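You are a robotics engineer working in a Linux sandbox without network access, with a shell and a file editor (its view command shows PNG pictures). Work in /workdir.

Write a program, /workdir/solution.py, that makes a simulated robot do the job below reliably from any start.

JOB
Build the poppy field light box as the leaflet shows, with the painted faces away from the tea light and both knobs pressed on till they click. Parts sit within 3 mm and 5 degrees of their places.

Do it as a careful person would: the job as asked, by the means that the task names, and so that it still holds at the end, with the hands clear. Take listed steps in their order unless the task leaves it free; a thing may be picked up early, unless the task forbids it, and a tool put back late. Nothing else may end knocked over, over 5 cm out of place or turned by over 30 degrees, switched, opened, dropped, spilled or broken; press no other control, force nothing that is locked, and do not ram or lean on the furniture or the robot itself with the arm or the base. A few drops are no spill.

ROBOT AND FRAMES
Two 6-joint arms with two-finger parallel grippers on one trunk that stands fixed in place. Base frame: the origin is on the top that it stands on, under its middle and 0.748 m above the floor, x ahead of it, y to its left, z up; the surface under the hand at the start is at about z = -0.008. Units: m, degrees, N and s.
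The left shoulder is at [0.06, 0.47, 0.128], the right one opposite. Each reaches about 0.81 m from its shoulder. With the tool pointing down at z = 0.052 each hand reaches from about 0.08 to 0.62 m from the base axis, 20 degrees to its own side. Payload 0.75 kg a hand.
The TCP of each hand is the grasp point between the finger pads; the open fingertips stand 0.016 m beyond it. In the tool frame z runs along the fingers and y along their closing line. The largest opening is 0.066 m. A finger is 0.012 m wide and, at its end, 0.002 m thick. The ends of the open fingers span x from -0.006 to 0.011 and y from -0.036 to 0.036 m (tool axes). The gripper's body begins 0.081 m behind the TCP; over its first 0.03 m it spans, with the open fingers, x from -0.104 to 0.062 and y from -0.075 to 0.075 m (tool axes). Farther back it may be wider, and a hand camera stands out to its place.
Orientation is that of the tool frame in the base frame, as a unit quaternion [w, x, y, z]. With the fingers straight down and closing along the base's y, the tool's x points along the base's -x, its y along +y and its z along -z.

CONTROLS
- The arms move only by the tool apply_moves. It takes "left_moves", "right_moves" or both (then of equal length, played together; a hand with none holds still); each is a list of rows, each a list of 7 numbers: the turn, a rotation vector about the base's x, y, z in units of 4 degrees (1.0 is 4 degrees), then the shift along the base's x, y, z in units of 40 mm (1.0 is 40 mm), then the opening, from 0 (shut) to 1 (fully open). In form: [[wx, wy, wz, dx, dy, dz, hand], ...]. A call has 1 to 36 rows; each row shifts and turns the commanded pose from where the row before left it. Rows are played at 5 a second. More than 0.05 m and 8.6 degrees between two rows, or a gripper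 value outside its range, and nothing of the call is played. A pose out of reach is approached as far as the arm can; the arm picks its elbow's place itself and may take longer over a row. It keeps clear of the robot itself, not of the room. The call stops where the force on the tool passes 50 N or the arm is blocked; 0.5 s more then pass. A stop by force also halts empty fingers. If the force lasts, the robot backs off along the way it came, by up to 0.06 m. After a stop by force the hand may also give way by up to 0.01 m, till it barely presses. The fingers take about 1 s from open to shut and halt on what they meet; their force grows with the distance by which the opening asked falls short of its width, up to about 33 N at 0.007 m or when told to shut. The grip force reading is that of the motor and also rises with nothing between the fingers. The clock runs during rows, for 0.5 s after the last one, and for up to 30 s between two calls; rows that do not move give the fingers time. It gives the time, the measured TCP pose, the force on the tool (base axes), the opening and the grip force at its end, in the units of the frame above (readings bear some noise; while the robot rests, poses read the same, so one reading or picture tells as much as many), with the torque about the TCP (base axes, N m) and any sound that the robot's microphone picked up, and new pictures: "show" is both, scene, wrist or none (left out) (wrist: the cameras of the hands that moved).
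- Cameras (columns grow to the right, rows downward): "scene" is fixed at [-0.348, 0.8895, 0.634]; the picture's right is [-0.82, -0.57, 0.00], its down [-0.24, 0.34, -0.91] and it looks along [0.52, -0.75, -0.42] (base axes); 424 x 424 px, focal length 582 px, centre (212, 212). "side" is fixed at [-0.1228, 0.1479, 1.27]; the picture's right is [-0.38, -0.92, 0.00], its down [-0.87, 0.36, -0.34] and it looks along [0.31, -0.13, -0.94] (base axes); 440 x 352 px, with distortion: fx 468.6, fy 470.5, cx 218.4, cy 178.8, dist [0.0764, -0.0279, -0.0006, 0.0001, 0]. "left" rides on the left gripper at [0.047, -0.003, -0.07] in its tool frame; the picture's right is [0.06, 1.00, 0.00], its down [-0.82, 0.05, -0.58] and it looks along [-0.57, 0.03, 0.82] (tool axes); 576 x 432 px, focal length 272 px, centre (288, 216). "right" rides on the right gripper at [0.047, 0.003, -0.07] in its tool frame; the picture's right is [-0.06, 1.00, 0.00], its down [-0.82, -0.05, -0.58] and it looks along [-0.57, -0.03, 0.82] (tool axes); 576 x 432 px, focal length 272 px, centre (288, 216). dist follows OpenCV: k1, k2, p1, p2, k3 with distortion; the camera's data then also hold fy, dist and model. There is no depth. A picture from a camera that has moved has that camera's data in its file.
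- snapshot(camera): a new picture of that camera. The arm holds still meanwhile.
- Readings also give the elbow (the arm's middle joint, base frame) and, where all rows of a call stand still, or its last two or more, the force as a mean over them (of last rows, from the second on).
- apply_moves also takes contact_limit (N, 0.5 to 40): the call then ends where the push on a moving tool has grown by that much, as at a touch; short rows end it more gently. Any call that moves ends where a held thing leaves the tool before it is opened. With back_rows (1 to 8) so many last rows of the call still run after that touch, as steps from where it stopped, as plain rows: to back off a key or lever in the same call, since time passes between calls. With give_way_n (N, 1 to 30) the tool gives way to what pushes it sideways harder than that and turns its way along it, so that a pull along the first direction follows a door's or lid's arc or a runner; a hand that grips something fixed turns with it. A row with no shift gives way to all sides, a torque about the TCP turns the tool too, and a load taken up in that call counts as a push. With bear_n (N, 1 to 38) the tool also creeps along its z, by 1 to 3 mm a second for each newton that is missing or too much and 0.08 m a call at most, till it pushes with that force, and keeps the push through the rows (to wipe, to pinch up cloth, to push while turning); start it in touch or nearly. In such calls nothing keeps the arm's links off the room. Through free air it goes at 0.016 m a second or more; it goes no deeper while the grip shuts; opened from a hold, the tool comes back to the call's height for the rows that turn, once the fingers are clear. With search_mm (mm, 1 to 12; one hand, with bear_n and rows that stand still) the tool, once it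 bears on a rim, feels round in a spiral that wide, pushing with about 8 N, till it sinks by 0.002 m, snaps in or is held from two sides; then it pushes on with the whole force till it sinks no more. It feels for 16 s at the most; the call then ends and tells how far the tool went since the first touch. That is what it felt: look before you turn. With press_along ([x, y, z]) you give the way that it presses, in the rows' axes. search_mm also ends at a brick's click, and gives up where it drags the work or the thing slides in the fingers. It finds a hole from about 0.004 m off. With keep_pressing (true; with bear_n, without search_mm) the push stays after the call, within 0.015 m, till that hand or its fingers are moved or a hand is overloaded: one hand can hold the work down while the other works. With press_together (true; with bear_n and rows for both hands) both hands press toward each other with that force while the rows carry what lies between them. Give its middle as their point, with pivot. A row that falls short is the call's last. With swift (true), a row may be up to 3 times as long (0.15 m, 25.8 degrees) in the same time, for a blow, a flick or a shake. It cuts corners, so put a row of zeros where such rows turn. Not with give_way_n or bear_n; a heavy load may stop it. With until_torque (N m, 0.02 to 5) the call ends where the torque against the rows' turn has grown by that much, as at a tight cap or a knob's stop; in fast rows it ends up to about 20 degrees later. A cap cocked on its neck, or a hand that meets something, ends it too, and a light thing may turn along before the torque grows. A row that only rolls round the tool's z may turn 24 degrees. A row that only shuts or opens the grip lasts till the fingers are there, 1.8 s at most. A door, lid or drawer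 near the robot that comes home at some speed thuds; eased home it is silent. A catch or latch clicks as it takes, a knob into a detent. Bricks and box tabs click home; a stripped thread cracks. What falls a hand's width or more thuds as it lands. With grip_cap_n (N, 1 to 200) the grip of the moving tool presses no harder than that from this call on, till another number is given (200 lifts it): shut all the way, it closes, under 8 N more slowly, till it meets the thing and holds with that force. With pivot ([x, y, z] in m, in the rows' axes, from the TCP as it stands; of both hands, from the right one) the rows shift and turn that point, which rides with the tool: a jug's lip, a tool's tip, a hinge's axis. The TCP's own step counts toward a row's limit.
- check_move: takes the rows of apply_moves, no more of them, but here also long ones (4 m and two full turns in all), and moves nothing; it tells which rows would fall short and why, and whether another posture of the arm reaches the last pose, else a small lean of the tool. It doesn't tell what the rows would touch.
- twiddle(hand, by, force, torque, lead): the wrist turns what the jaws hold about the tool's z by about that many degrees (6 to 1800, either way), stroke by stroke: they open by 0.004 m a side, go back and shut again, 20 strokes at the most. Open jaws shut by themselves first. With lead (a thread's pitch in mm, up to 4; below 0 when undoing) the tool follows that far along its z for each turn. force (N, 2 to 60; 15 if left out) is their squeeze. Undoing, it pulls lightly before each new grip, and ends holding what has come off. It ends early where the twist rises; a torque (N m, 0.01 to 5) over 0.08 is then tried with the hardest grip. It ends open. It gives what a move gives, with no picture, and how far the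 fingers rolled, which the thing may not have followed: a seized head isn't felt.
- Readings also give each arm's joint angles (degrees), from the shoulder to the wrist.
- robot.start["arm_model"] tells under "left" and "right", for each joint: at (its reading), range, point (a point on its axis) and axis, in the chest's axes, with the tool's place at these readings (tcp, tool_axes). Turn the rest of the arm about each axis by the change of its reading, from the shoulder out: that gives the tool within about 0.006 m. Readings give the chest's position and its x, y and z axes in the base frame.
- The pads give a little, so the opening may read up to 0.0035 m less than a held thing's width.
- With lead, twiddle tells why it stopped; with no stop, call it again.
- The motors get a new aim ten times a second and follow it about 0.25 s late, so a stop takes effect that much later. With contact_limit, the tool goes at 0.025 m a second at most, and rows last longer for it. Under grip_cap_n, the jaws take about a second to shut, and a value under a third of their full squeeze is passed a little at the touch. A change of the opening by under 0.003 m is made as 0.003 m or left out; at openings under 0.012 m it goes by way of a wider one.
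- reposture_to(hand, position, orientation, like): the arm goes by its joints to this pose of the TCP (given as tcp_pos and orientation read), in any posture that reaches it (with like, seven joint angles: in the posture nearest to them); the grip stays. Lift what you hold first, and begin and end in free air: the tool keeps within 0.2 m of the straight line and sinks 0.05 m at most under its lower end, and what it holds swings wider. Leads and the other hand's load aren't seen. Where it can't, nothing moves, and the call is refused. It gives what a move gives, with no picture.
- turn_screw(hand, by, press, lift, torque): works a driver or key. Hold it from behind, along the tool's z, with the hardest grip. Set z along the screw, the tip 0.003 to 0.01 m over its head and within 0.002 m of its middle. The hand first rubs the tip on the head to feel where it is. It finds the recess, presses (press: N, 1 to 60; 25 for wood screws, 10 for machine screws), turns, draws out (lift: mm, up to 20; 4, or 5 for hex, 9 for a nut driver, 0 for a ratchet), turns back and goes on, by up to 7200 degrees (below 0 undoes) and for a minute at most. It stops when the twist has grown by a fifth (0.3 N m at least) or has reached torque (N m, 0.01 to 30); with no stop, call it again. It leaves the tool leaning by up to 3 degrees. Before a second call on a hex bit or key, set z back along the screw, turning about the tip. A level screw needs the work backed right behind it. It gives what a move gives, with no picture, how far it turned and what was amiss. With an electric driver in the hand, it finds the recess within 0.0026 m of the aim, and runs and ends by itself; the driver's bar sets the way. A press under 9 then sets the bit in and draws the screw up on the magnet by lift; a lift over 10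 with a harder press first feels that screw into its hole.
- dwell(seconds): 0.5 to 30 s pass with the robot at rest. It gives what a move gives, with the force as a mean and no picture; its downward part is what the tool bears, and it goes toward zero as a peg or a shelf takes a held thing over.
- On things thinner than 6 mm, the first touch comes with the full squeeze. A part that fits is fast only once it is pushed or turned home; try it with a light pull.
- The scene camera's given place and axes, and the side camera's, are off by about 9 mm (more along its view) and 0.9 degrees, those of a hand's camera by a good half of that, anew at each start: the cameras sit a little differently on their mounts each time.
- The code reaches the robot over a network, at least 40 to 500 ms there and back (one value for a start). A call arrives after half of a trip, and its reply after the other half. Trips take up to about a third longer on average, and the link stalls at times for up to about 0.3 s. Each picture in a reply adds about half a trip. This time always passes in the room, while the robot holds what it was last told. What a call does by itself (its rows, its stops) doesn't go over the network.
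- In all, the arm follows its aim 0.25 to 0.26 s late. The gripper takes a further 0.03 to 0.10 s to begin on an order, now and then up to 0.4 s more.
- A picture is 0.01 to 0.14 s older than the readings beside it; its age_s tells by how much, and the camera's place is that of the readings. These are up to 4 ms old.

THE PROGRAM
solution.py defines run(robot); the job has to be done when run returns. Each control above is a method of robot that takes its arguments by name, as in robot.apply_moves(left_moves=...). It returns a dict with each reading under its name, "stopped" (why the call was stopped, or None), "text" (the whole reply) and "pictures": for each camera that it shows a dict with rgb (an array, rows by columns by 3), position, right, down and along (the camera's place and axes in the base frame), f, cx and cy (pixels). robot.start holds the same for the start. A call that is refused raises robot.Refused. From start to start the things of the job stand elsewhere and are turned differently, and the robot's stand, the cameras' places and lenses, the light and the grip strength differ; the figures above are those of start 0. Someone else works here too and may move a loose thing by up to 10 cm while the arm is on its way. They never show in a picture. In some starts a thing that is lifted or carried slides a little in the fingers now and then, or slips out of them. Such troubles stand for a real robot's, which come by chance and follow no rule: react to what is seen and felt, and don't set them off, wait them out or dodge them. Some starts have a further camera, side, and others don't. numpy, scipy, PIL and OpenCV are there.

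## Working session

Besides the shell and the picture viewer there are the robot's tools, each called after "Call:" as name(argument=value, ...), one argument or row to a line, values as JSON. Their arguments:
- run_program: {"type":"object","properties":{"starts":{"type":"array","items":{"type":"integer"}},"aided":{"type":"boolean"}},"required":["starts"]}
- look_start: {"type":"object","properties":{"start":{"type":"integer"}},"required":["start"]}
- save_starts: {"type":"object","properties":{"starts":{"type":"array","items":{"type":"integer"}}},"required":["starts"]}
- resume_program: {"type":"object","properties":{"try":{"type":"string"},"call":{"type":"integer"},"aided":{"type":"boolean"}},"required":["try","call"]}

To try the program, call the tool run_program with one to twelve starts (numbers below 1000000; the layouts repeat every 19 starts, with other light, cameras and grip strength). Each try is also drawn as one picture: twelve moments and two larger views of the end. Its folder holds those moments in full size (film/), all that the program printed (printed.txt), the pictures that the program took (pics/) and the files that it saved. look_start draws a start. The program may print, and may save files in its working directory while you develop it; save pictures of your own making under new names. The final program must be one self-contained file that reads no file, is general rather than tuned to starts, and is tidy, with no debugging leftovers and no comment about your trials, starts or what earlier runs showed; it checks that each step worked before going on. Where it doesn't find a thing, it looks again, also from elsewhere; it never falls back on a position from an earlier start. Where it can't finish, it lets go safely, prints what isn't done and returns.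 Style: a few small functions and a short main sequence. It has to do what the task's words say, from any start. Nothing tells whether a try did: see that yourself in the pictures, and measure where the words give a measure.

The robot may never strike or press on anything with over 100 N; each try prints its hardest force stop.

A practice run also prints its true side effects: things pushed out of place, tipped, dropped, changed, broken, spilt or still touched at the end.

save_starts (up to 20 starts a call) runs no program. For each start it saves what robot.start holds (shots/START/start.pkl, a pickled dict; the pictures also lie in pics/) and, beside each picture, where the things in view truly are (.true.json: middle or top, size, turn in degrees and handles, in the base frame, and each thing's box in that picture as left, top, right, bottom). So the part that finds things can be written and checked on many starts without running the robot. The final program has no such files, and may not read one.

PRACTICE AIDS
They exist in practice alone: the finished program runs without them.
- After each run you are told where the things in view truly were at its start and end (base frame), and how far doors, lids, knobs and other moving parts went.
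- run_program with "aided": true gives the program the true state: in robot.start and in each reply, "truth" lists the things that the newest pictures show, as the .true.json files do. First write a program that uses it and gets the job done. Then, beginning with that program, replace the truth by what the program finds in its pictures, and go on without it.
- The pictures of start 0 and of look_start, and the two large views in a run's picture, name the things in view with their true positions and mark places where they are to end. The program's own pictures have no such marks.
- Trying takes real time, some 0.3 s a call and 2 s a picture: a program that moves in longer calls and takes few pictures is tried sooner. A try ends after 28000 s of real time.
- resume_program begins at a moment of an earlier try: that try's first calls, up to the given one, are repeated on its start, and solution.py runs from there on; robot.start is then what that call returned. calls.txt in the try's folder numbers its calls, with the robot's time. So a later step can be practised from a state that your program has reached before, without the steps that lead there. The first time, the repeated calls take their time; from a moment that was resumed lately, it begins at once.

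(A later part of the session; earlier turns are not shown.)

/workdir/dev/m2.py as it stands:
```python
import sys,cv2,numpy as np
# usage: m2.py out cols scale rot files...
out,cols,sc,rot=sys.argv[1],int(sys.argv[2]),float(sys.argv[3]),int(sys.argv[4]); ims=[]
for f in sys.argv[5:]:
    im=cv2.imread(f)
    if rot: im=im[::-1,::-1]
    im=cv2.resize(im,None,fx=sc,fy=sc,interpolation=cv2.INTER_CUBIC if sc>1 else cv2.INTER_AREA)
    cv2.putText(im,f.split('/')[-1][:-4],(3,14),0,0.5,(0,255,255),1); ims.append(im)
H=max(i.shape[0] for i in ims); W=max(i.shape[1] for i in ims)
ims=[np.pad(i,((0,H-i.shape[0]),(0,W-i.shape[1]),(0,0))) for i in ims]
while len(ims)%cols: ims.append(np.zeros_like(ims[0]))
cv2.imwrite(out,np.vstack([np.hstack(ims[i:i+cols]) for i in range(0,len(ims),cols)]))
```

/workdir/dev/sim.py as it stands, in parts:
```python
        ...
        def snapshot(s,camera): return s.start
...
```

```bash
cd /workdir; sed -n 100,260p runs/027_start1234/calls.txt | awk '{printf "%s:%s:%s ", $1,$2,substr($4,1,4)}'; echo; ls runs/027_start1234/pics | tr '\n' ' '; ls runs/027_start1234/film; cat dev/wrap.py; cat dev/sol_wrap.py
```

```text
100:313.6:appl 101:315.0:appl 102:315.2:snap 103:315.4:snap 104:324.0:appl 105:326.2:appl 106:334.1:appl 107:334.2:snap 108:335.9:appl 109:337.5:appl 110:339.2:appl 111:341.1:appl 112:342.7:appl 113:346.2:appl 114:356.0:appl 115:359.3:appl 116:370.1:appl 117:375.6:appl 118:375.7:snap 119:377.4:appl 120:378.5:appl 121:382.9:appl 122:388.2:appl 123:388.4:snap 124:390.3:appl 125:393.2:appl 126:394.5:appl 127:395.8:appl 128:402.8:appl 129:409.6:appl 130:409.8:snap 131:410.7:snap 132:410.9:snap 133:417.4:appl 134:423.7:appl 135:423.9:snap 136:425.8:appl 137:427.4:appl 138:429.1:appl 139:430.8:appl 140:432.5:appl 141:434.2:appl 142:437.1:appl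 143:438.4:appl 144:441.5:appl 145:441.6:snap 146:445.2:appl 147:445.4:snap 148:448.5:appl 149:448.7:snap 150:451.9:appl 151:452.1:snap 152:460.3:appl 153:461.7:appl 154:461.9:snap 155:464.9:appl 156:465.0:snap 157:470.0:appl 158:474.1:appl 159:474.3:snap 160:478.9:appl 161:479.0:snap 162:483.8:appl 163:483.9:snap 164:489.1:appl 165:489.2:snap 166:491.3:appl 167:491.5:snap 168:496.3:appl 169:496.4:snap 170:502.2:appl 171:507.7:appl 172:507.9:snap 173:511.1:appl 174:511.3:snap 175:517.7:appl 176:517.9:snap 177:523.2:appl 178:523.4:snap 179:525.1:appl 180:525.2:snap 181:527.7:appl 182:527.8:snap 183:536.0:appl 184:541.7:appl 185:541.8:snap 186:544.7:appl 187:544.8:snap 188:549.2:appl 189:549.4:snap 190:555.4:appl 191:559.1:appl 192:559.2:snap 193:566.2:appl 194:566.4:snap 195:573.1:appl 196:573.3:snap 197:579.8:appl 198:580.0:snap 199:584.5:appl 200:584.6:snap 201:592.8:appl 202:592.9:snap 203:598.5:appl 204:603.0:appl 205:603.1:snap 206:605.5:appl 207:605.7:snap 208:609.7:appl 209:609.8:snap 210:613.1:appl 211:613.3:snap 212:616.1:appl 213:616.2:snap 214:618.6:appl 215:618.8:snap 216:624.0:appl 217:624.1:snap 218:628.4:appl 219:628.5:snap 220:632.3:appl 221:632.5:snap 222:638.6:appl 223:642.9:appl 224:643.1:snap 225:647.2:appl 226:647.3:snap 227:652.2:appl 228:652.3:snap 229:657.6:appl 230:657.8:snap 231:663.8:appl 232:663.9:snap 233:670.5:appl 234:670.7:snap 235:679.2:appl 236:680.8:appl 237:686.1:appl 238:686.2:snap 239:691.4:appl 240:691.5:snap 241:696.0:appl 242:696.1:snap 243:699.9:appl 244:700.0:snap 245:702.0:appl 246:702.2:snap 247:706.4:appl 248:706.6:snap 249:714.8:appl 250:717.2:appl 251:717.4:snap 252:720.6:appl 253:720.8:snap 254:724.0:appl 255:724.2:snap 256:729.7:appl 257:735.9:appl 258:736.0:snap 259:739.9:appl 260:740.1:snap 
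000_left.json 000_left.png 000_right.json 000_right.png 000_scene.json 000_scene.png 000_side.json 000_side.png 008_right.json 008_right.png 011_right.json 011_right.png 013_right.json 013_right.png 016_right.json 016_right.png 020_right.json 020_right.png 024_right.json 024_right.png 027_right.json 027_right.png 031_left.json 031_left.png 035_left.json 035_left.png 039_left.json 039_left.png 043_left.json 043_left.png 047_right.json 047_right.png 051_right.json 051_right.png 054_right.json 054_right.png 060_left.json 060_left.png 065_right.json 065_right.png 076_left.json 076_left.png 079_left.json 079_left.png 080_right.json 080_right.png 085_left.json 085_left.png 091_left.json 091_left.png 092_right.json 092_right.png 097_left.json 097_left.png 110_right.json 110_right.png 113_right.json 113_right.png 114_left.json 114_left.png 123_right.json 123_right.png 128_left.json 128_left.png 129_right.json 129_right.png 134_left.json 134_left.png 147_right.json 147_right.png 152_right.json 152_right.png 160_right.json 160_right.png 161_left.json 161_left.png 162_right.json 162_right.png 166_left.json 166_left.png 177_left.json 177_left.png 179_left.json 179_left.png 181_left.json 181_left.png 183_left.json 183_left.png 186_left.json 186_left.png 189_left.json 189_left.png 192_right.json 192_right.png 194_right.json 194_right.png 196_right.json 196_right.png 198_right.json 198_right.png 201_right.json 201_right.png 203_right.json 203_right.png 206_left.json 206_left.png 208_left.json 208_left.png 211_left.json 211_left.png 213_left.json 213_left.png 215_left.json 215_left.png 217_left.json 217_left.png 220_left.json 220_left.png 222_left.json 222_left.png 225_left.json 225_left.png 228_right.json 228_right.png 230_right.json 230_right.png 232_right.json 232_right.png 235_right.json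 235_right.png 237_right.json 237_right.png 239_right.json 239_right.png 242_left.json 242_left.png 244_left.json 244_left.png 246_left.json 246_left.png 249_left.json 249_left.png 251_left.json 251_left.png 253_left.json 253_left.png 255_left.json 255_left.png 257_left.json 257_left.png 259_left.json 259_left.png 262_right.json 262_right.png 265_right.json 265_right.png 267_right.json 267_right.png 269_right.json 269_right.png 271_right.json 271_right.png 273_right.json 273_right.png 278_left.json 278_left.png 280_left.json 280_left.png 282_left.json 282_left.png 284_left.json 284_left.png 286_left.json 286_left.png 288_left.json 288_left.png 291_left.json 291_left.png 293_left.json 293_left.png 296_left.json 296_left.png 299_right.json 299_right.png 301_right.json 301_right.png 303_right.json 303_right.png 305_right.json 305_right.png 307_right.json 307_right.png 309_right.json 309_right.png 313_left.json 313_left.png 315_left.json 315_left.png 317_left.json 317_left.png 319_left.json 319_left.png 321_left.json 321_left.png 323_left.json 323_left.png 327_left.json 327_left.png 329_left.json 329_left.png 331_left.json 331_left.png 335_right.json 335_right.png 338_right.json 338_right.png 340_right.json 340_right.png 343_right.json 343_right.png 345_right.json 345_right.png 347_right.json 347_right.png 350_left.json 350_left.png 352_left.json 352_left.png 354_left.json 354_left.png 356_left.json 356_left.png 358_left.json 358_left.png 360_left.json 360_left.png 362_left.json 362_left.png 364_left.json 364_left.png 367_left.json 367_left.png 370_right.json 370_right.png 372_right.json 372_right.png 374_right.json 374_right.png 376_right.json 376_right.png 378_right.json 378_right.png 382_right.json 382_right.png 386_left.json 386_left.png 388_left.json 388_left.png 390_left.json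 390_left.png 392_left.json 392_left.png 394_left.json 394_left.png 396_left.json 396_left.png 398_left.json 398_left.png 402_left.json 402_left.png 404_left.json 404_left.png 408_right.json 408_right.png 410_right.json 410_right.png 412_right.json 412_right.png 414_right.json 414_right.png 416_right.json 416_right.png 418_right.json 418_right.png 423_left.json 423_left.png 425_left.json 425_left.png 428_left.json 428_left.png 430_left.json 430_left.png 432_left.json 432_left.png 434_left.json 434_left.png 436_left.json 436_left.png 439_left.json 439_left.png 441_left.json 441_left.png 445_right.json 445_right.png 447_right.json 447_right.png 449_right.json 449_right.png 451_right.json 451_right.png 453_right.json 453_right.png 455_right.json 455_right.png 458_left.json 458_left.png 460_left.json 460_left.png 464_left.json 464_left.png 466_left.json 466_left.png 468_left.json 468_left.png 470_left.json 470_left.png 473_left.json 473_left.png 475_left.json 475_left.png 477_left.json 477_left.png 481_right.json 481_right.png 484_right.json 484_right.png 487_right.json 487_right.png 489_right.json 489_right.png 491_right.json 491_right.png 493_right.json 493_right.png 497_left.json 497_left.png 500_left.json 500_left.png 502_left.json 502_left.png 504_left.json 504_left.png 506_left.json 506_left.png 508_left.json 508_left.png 510_left.json 510_left.png 513_left.json 513_left.png 515_left.json 515_left.png 518_right.json 518_right.png 520_right.json 520_right.png 522_right.json 522_right.png 524_right.json 524_right.png 526_right.json 526_right.png 528_right.json 528_right.png 531_left.json 531_left.png 533_left.json 533_left.png 536_left.json 536_left.png 538_left.json 538_left.png 540_left.json 540_left.png 542_left.json 542_left.png 545_left.json 545_left.png 547_left.json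 547_left.png 549_left.json 549_left.png 552_right.json 552_right.png 554_right.json 554_right.png 557_right.json 557_right.png 559_right.json 559_right.png 561_right.json 561_right.png 563_right.json 563_right.png 568_left.json 568_left.png 570_left.json 570_left.png 572_left.json 572_left.png 574_left.json 574_left.png 576_left.json 576_left.png 578_left.json 578_left.png 580_left.json 580_left.png 582_left.json 582_left.png 584_left.json 584_left.png 588_right.json 588_right.png 590_right.json 590_right.png 592_right.json 592_right.png 595_right.json 595_right.png 597_right.json 597_right.png 599_right.json 599_right.png 603_left.json 603_left.png 605_left.json 605_left.png 608_left.json 608_left.png 610_left.json 610_left.png 612_left.json 612_left.png 614_left.json 614_left.png 616_left.json 616_left.png 618_left.json 618_left.png 620_left.json 620_left.png 622_left.json 622_left.png 625_right.json 625_right.png 628_right.json 628_right.png 630_right.json 630_right.png 632_right.json 632_right.png 634_right.json 634_right.png 637_right.json 637_right.png 641_left.json 641_left.png 643_left.json 643_left.png 645_left.json 645_left.png 647_left.json 647_left.png 649_left.json 649_left.png 651_left.json 651_left.png 653_left.json 653_left.png 655_left.json 655_left.png 657_left.json 657_left.png 662_right.json 662_right.png 665_right.json 665_right.png 667_right.json 667_right.png 669_right.json 669_right.png 671_right.json 671_right.png 673_right.json 673_right.png 677_left.json 677_left.png 679_left.json 679_left.png 681_left.json 681_left.png 00_0s.png
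01_61s.png
02_124s.png
03_187s.png
04_279s.png
05_396s.png
06_613s.png
07_856s.png
08_1121s.png
09_1309s.png
10_1537s.png
11_1775s.png
"""dev wrapper: logs calls and the state at each picture"""
import sys,time,pickle,traceback,importlib,os
sys.path.insert(0,'/workdir/dev')
import numpy as np, prog, dbg
from prog import *
T0=time.time(); C0=time.process_time()
class Log:
    def __init__(s,robot): s._r=robot; s.start=robot.start; s.Refused=robot.Refused; s.n=0; s.clock=0; s.pics=0
    def __getattr__(s,name):
        if name.startswith('_'): raise AttributeError(name)
        f=getattr(s._r,name)
        def g(**kw):
            o=f(**kw); s.n+=1; s.clock=o.get('clock',s.clock); s.pics+=name=='snapshot'
            extra=[l for l in o['text'].split('\n') if l and not l.startswith(('left_','right_','left joints','right joints','clock','chest','hardest','stops so','head pan'))] if name!='snapshot' else []
            if extra: out('   !',s.n,extra)
            if name=='snapshot': watch_truth(o)
            if s.n>1300: raise RuntimeError('too long')
            CALLS.append((s.n,name,kw,{k:v for k,v in o.items() if k!='pictures'})); return o
        return g
CALLS=[]; R=None; F=None; EV=[0]
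def out(*a,show=False):
    print(*a,file=F,flush=True)
    if show: print(*a)
class Pk(pickle.Pickler):
    def persistent_id(s,o):
        if isinstance(o,Log): return 'robot'
        if isinstance(o,Shape): return next(k for k,v in vars(prog).items() if v is o)
class Un(pickle.Unpickler):
    robot=None
    def persistent_load(s,k): return s.robot if k=='robot' else getattr(prog,k)
def dump(fn,o):
    with open(fn,'wb') as f: Pk(f).dump(o)
def load(fn,robot=None):
    u=Un(open(fn,'rb')); u.robot=robot; return u.load()
prog.View.__getstate__=lambda s:{**s.__dict__,'cache':{},'rgb':s.rgb.astype(np.uint8)}
prog.View.__setstate__=lambda s,d:s.__dict__.update(d,rgb=np.float32(d['rgb']))
prog.Body.fumbled=False
def hook(name,after=None,before=None):
    f=getattr(prog,name)
    def g(*a,**k):
        x=before(*a,**k) if before else None
        r=f(*a,**k)
        if after: after(r,x,*a,**k)
        return r
    setattr(prog,name,g)
def b_locate(body,views,guesses=(),*a,**k):
    EV[0]+=1; dump(f'ev{EV[0]:03d}.pkl',(body,views,guesses,a,k)); return time.process_time()
def a_locate(r,t,body,views,guesses=None,*a,**k):
    out(f'  ev{EV[0]:03d} c{R.n}','+'.join(v.arm.side[0] for v in views),'G%d'%len(guesses) if guesses else '','ok ' if r else 'BAD',dbg.say(body,body.parent),'on',body.parent and body.parent.name,'n',[len(v.edges_of(body)) for v in views],f'S{getattr(body,"surprise",0):.0f} {time.process_time()-t:.1f}s')
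def setup(robot):
    global R,F
    R=Log(robot); F=open('dev.txt','w')
    hook('locate',a_locate,b_locate)
    hook('settle',lambda r,n,*a,**k: out(f'  settle {r:.2f} in {R.n-n}'),lambda *a,**k:R.n)
    hook('travel',lambda r,x,arm,goal,*a,**k: out(f'  travel c{R.n}',arm.side,arm.q.round(0),'err',(arm.q-goal).round(1)))
    ini=Trouble.__init__
    Trouble.__init__=lambda s,m:(out('  TROUBLE',R.n,m),ini(s,m))[0]
    return R
def finish():
    pickle.dump(CALLS,open('calls.pkl','wb')); out(f'calls {R.n} pics {R.pics} sim {R.clock:.0f} real {time.time()-T0:.0f} cpu {time.process_time()-C0:.0f}',show=True)
SEEN={}
def watch_truth(o):
    ts=o.get('truth') or []
    for t in ts:
        c=np.array(t['centre'])*1000; old=SEEN.setdefault(t['name'],[]); two=any(k in t['name'] for k in('knob','side wall'))
        if any(norm(c-p)<1.6 for p in old): continue
        held=KIT and KIT[0].part and KIT[0].worker.load and KEY.get(KIT[0].part.name,'#') in t['name']
        if held: continue
        if len(old)>two: out(f'  MOVED c{R.n}',t['name'][:14],(c-min(old,key=lambda p:norm(c-p))).round(0),'at',c.round(0),'yaw',t.get('yaw'),'tilt',t.get('tilt'))
        if two: old.append(c)
        else: old[:]=[c]
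KIT=[]
KEY={'base':'grooved','tea light':'tea light','roof':'roof','side wall':'side wall','knob':'knob','blue panel':'blue sky','purple panel':'purple hill','yellow panel':'wheat','red panel':'poppy p','green panel':'grass'}
def verdict(kit):
    ts=R.snapshot(camera='scene').get('truth') or []
    try: ts=ts+(R.snapshot(camera='side').get('truth') or [])
    except Exception: pass
    b=[t for t in ts if 'grooved' in t['name']]
    if not b: return
    B=shift(*np.array(b[0]['centre'])*1000-(0,0,63))@turn(Z,b[0]['yaw']); s=''
    for part,seat in steps(kit):
        want=carry(seat,part.shape.middle[None])[0]+(0,0,9*(part is kit.roof))
        c=[(carry(inv(B),np.array([t['centre']])*1000)[0]-want,t) for t in ts if KEY.get(part.name,'#') in t['name']]
        if not c: s+=part.name[:2]+'? '; continue
        d,t=min(c,key=lambda c:norm(c[0])); s+=f"{part.name[:2]}{norm(d):.1f}"+(f"/{t['tilt']:.0f}" if t['tilt']>0.9 else '')+' '; out('  VERDICT',part.name,d.round(1),t['yaw']-b[0]['yaw'],t['tilt'])
    out('RESULT',s,'clicks',len(kit.clicked),show=True)
def main(robot):
    import json
    cfg=json.load(open('/workdir/dev/cfg.json'))
    R=setup(robot)
    def lo(r,x,arm,part,place,tol=None):
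        d=inv(place)@part.pose(); out(f' lower c{R.n} z{(inv(arm.scene.base.pose())@place)[2,3]:.1f} err',d[:3,3].round(1),np.degrees(twist_of(d)[:3]).round(1))
    hook('lower',lambda r,n,*a:(lo(r,n,*a),out(f' NUDGE {R.n-n} {r}') if R.n-n>1 else 0),lambda *a:R.n); hook('align',lo)
    hook('touch',lambda r,x,kit,part,pose: out(' TOUCH',part.name))
    hook('offset',lambda r,x,part,place: out(f' OFFSET c{R.n} {part.name} aside {r[0]:.1f} above {r[1]:.1f}'))
    hook('press',lambda r,x,kit,arm,part: out(f' PRESS {R.n-x-1} {part in kit.clicked}'),lambda *a:R.n)
    hook('enter',lambda r,x,*a: r or out(' RETRY'))
    def pl(r,x,kit,part,seat):
        arm,par,p=r; out(f'PLAN c{R.n}',part.name,arm.side,'tilt %.0f/%.0f'%tuple(np.degrees(np.arccos(-.99999*(q@kit.grasp)[2,2])) for q in (part.pose(),par.pose()@p)),par.name,p[:3,3].round())
    hook('plan',pl)
    def me(r,x,kit,arm,part,*a,**k):
        out(f' measure c{R.n} in base',part.pose_in(kit.base)[:3,3].round(1),'in tool',part.local[:3,3].round(1))
        ts=CALLS[-1][3].get('truth') or []; g=lambda b:[min(c,key=lambda c:norm(c-b.middle()))-b.middle() for c in [[np.array(t['centre'])*1000 for t in ts if KEY[b.name] in t['name']]] if c]
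        if g(part) and g(kit.base): out(' BIAS',part.name.split()[-1],int(bool(k)),*((g(part)[0]-g(kit.base)[0])@kit.base.pose()[:3,:3]).round(1))
    hook('measure',me)
    sq=Arm.squeeze
    def squeeze(s,grip,**k):
        sq(s,grip,**k); out(f' squeeze c{R.n} {grip:.0f} -> {s.opening:.1f} F',CALLS[-1][3][s.side+'_finger_force'])
    Arm.squeeze=squeeze
    kit=None
    try:
        if cfg.get('state'):
            kit,done,start=load(cfg['state'],R); R.start=start; R.n=int(cfg['state'].split('state')[-1][:-4]); KIT.append(kit)
        else:
            kit=Kit(R); done=0; KIT.append(kit)
            prog.survey(kit)
            for b in kit.things(): out(dbg.say(b))
            for a in kit.arms: out(a.local,a.drift)
            kit.todo=list(steps(kit))
        for i in range(done,cfg.get('upto',99)):
            dump(f'state{R.n}.pkl',(kit,i,R.start))
            if i>=len(kit.todo): break
            out(f'STEP {i} c{R.n}',kit.todo[i][0].name)
            if i==8: prog.straighten(kit); out('LEANS',[round((inv(p.places['seat'][1])@p.local@(0,0,100,1))[1]) for p in kit.panels])
            prog.install(kit,*kit.todo[i])
        out('END')
    except Exception: out(traceback.format_exc()); print(traceback.format_exc()[-200:])
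    try:
        if 'upto' not in cfg: prog.withdraw(kit)
        verdict(kit)
    except Exception: out(traceback.format_exc()); print(traceback.format_exc()[-200:])
    finish()
import os, sys
os.environ['OMP_NUM_THREADS']=os.environ['OPENBLAS_NUM_THREADS']='1'
sys.path.insert(0,'/workdir/dev')
import wrap
def run(robot): wrap.main(robot)
```

```bash
cd /workdir && cp solution.py dev/final_v8.py && cat > solution.py <<'E'
def run(robot):
    print('\n'.join(l for l in robot.start['text'].split('\n') if not l.startswith(('right', 'chest'))))
    o = robot.snapshot(camera='left')
    for t in o['truth']:
        if 'wheat' in t['name'] or 'grass' in t['name']: print(t['name'], t['centre'], t['yaw'], t['tilt'])
    raise SystemError('probe only')
E
cd dev && python m2.py m.png 3 0.85 0 ../runs/027_start1234/pics/166_left.png ../runs/027_start1234/pics/177_left.png ../runs/027_start1234/pics/179_left.png
```

```text
(no output)
```

Call:
resume_program(
  try="027_start1234",
  call=142,
  aided=true,
)

```text
start 1234: the program crashed; ended at 437 s after 1 calls; force stops 0; side effects: none; picture: runs/028_start1234/film.png
truly, at the start (base frame, m): grooved base middle [0.291, 0.004, 0.059], turned -3.0 degrees; green grass panel middle [0.273, 0.228, 0.052], turned -96.0 degrees; red poppy panel middle [0.166, 0.24, 0.052], turned -96.0 degrees; yellow wheat panel middle [0.309, 0.224, 0.052], turned -96.0 degrees; purple hill panel middle [0.237, 0.232, 0.052], turned -96.0 degrees; blue sky panel middle [0.201, 0.236, 0.052], turned -96.0 degrees; side wall middle [0.346, -0.136, 0.046], turned -87.0 degrees; side wall middle [0.349, -0.188, 0.046], turned -87.0 degrees; case roof middle [0.215, -0.226, 0.014], turned -87.0 degrees; electric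 tea light middle [0.393, -0.304, 0.02], turned 162.0 degrees; dark wooden knob middle [0.319, -0.248, 0.014], turned -87.0 degrees; dark wooden knob middle [0.322, -0.302, 0.014], turned -87.0 degrees; light box leaflet middle [0.514, 0.029, 0.129], turned -87.0 degrees; napkin middle [0.391, -0.427, 0.023], its own corners [[0.403, -0.347, -0.002], [0.492, -0.471, 0.003], [0.362, -0.531, -0.004], [0.258, -0.39, -0.003]], 31% lying open; case parts board middle [0.283, -0.222, 0.004], turned -87.0 degrees; cut-out board middle [0.237, 0.232, 0.005], turned -96.0 degrees
truly, at the end (base frame, m): grooved base middle [0.291, 0.004, 0.059], turned -3.0 degrees; green grass panel middle [0.269, 0.228, 0.052], turned -96.0 degrees; red poppy panel middle [0.166, 0.24, 0.052], turned -96.0 degrees; yellow wheat panel middle [0.29, 0.231, 0.059], turned -96.0 degrees; purple hill panel middle [0.291, -0.001, 0.054], turned -3.0 degrees; blue sky panel middle [0.292, 0.022, 0.054], turned -3.0 degrees; side wall middle [0.346, -0.136, 0.046], turned -87.0 degrees; side wall middle [0.349, -0.188, 0.046], turned -87.0 degrees; case roof middle [0.215, -0.226, 0.014], turned -87.0 degrees; electric tea light middle [0.294, 0.057, 0.022], turned -98.0 degrees; dark wooden knob middle [0.319, -0.248, 0.014], turned -87.0 degrees; dark wooden knob middle [0.322, -0.302, 0.014], turned -87.0 degrees; cut-out board middle [0.237, 0.232, 0.005], turned -96.0 degrees; napkin middle [0.391, -0.427, 0.023], its own corners [[0.403, -0.347, -0.002], [0.492, -0.471, 0.003], [0.362, -0.531, -0.004], [0.258, -0.39, -0.003]], 31% lying open; light box leaflet middle [0.514, 0.029, 0.129], turned -87.0 degrees; yellow t-shirt middle [0.319, 0.456, 0.018], its own corners (two of the hem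, then the upper outer ends) [[0.294, 0.407, -0.003], [0.261, 0.466, -0.002], [0.288, 0.503, -0.003], [0.391, 0.382, -0.003]], the middle of its top edge [0.31, 0.485, 0.026], 29% lying open
clock: 437.1
left_tcp_pos: [0.3133, 0.2263, 0.2267]
left_orientation: [-0.068, -0.656, 0.751, -0.036]
left_force: [1.2, -1.4, 2.1]
left_ft_torque: [0.16, 0.07, 0.0]
left_gripper_width: 0.0
left_finger_force: 17.6
left_joint angles: [39.1, -3.5, 0.0, 94.9, 8.5, 85.9, 121.0]
left_elbow: [0.0919, 0.4441, 0.4308]
left joints allow a turn about the tool's z of: [290.0, -50.0]
stopped in row 9 (left hand): the held thing left the tool; the commanded pose is now the measured one
green grass panel [0.269, 0.228, 0.052] -96.0 4
yellow wheat panel [0.29, 0.231, 0.059] -96.0 25
Traceback (most recent call last):
  File "solution.py", line 6, in run
    raise SystemError('probe only')
SystemError: probe only
```

Call:
resume_program(
  try="027_start1234",
  call=141,
  aided=true,
)

```text
start 1234: the program crashed; ended at 434 s after 1 calls; force stops 0; side effects: scene wheat is still touched; picture: runs/029_start1234/film.png
truly, at the start (base frame, m): grooved base middle [0.291, 0.004, 0.059], turned -3.0 degrees; green grass panel middle [0.273, 0.228, 0.052], turned -96.0 degrees; red poppy panel middle [0.166, 0.24, 0.052], turned -96.0 degrees; yellow wheat panel middle [0.309, 0.224, 0.052], turned -96.0 degrees; purple hill panel middle [0.237, 0.232, 0.052], turned -96.0 degrees; blue sky panel middle [0.201, 0.236, 0.052], turned -96.0 degrees; side wall middle [0.346, -0.136, 0.046], turned -87.0 degrees; side wall middle [0.349, -0.188, 0.046], turned -87.0 degrees; case roof middle [0.215, -0.226, 0.014], turned -87.0 degrees; electric tea light middle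 [0.393, -0.304, 0.02], turned 162.0 degrees; dark wooden knob middle [0.319, -0.248, 0.014], turned -87.0 degrees; dark wooden knob middle [0.322, -0.302, 0.014], turned -87.0 degrees; light box leaflet middle [0.514, 0.029, 0.129], turned -87.0 degrees; napkin middle [0.391, -0.427, 0.023], its own corners [[0.403, -0.347, -0.002], [0.492, -0.471, 0.003], [0.362, -0.531, -0.004], [0.258, -0.39, -0.003]], 31% lying open; case parts board middle [0.283, -0.222, 0.004], turned -87.0 degrees; cut-out board middle [0.237, 0.232, 0.005], turned -96.0 degrees
truly, at the end (base frame, m): grooved base middle [0.291, 0.004, 0.059], turned -3.0 degrees; green grass panel middle [0.273, 0.228, 0.052], turned -96.0 degrees; red poppy panel middle [0.166, 0.24, 0.052], turned -96.0 degrees; yellow wheat panel middle [0.309, 0.224, 0.068], turned -96.0 degrees; purple hill panel middle [0.291, -0.001, 0.054], turned -3.0 degrees; blue sky panel middle [0.292, 0.022, 0.054], turned -3.0 degrees; side wall middle [0.346, -0.136, 0.046], turned -87.0 degrees; side wall middle [0.349, -0.188, 0.046], turned -87.0 degrees; case roof middle [0.215, -0.226, 0.014], turned -87.0 degrees; electric tea light middle [0.294, 0.057, 0.022], turned -98.0 degrees; dark wooden knob middle [0.319, -0.248, 0.014], turned -87.0 degrees; dark wooden knob middle [0.322, -0.302, 0.014], turned -87.0 degrees; cut-out board middle [0.237, 0.232, 0.005], turned -96.0 degrees; yellow t-shirt middle [0.319, 0.456, 0.018], its own corners (two of the hem, then the upper outer ends) [[0.294, 0.407, -0.003], [0.261, 0.466, -0.002], [0.288, 0.503, -0.003], [0.391, 0.382, -0.003]], the middle of its top edge [0.31, 0.485, 0.026], 29% lying open; light box leaflet middle [0.514, 0.029, 0.129], turned -87.0 degrees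; napkin middle [0.391, -0.427, 0.023], its own corners [[0.403, -0.347, -0.002], [0.492, -0.471, 0.003], [0.362, -0.531, -0.004], [0.258, -0.39, -0.003]], 31% lying open
clock: 434.2
left_tcp_pos: [0.3108, 0.2298, 0.1168]
left_orientation: [-0.067, -0.658, 0.749, -0.035]
left_force: [1.7, -1.7, -4.3]
left_ft_torque: [-0.15, -0.12, 0.05]
left_gripper_width: 0.003
left_finger_force: 22.5
left_joint angles: [39.0, 0.0, 0.0, 112.3, 9.2, 65.3, 118.0]
left_elbow: [0.1059, 0.4321, 0.4278]
left joints allow a turn about the tool's z of: [290.0, -50.0]
green grass panel [0.273, 0.228, 0.052] -96.0 0
yellow wheat panel [0.309, 0.224, 0.068] -96.0 0
Traceback (most recent call last):
  File "solution.py", line 6, in run
    raise SystemError('probe only')
SystemError: probe only
```

```bash
cd /workdir && cp solution.py dev/sol_probe.py && cp dev/final_v8.py solution.py
```

```text
(no output)
```

View /workdir/dev/m.png

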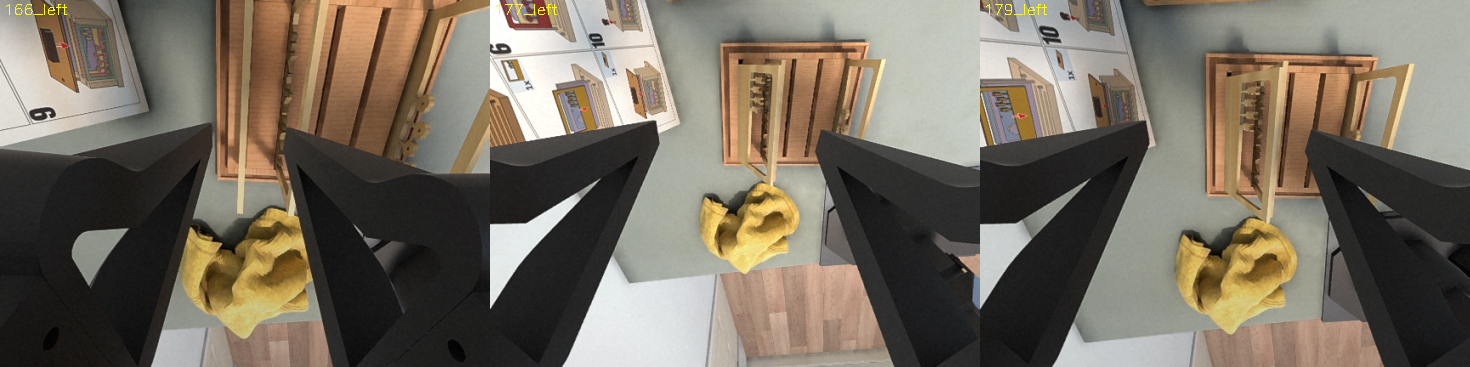

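```bash
cd /workdir && cat dev/cfg.json && cp dev/sol_wrap.py solution.py && grep -l "left the tool" runs/*/dev.txt | head; df -h /workdir | tail -1; python -c "
import random; random.seed(5); print([random.randrange(100,1000000) for _ in range(60)])"
```

```text
{}
/dev/vda        252G   20G   62G  24% /
[653259, 267953, 777920, 376051, 833920, 724085, 988330, 882488, 775939, 683804, 967227, 555887, 30514, 881268, 488340, 813751, 989281, 261250, 680599, 54472, 944762, 164570, 118805, 389953, 491954, 910731, 258650, 399353, 570274, 107027, 601920, 261542, 13851, 766801, 227357, 428077, 293158, 191020, 960957, 909696, 803021, 408454, 167457, 799036, 835969, 75525, 145608, 648042, 647545, 466544, 132953, 138764, 1961, 913834, 5671, 219730, 811271, 226048, 174013, 914885]
```

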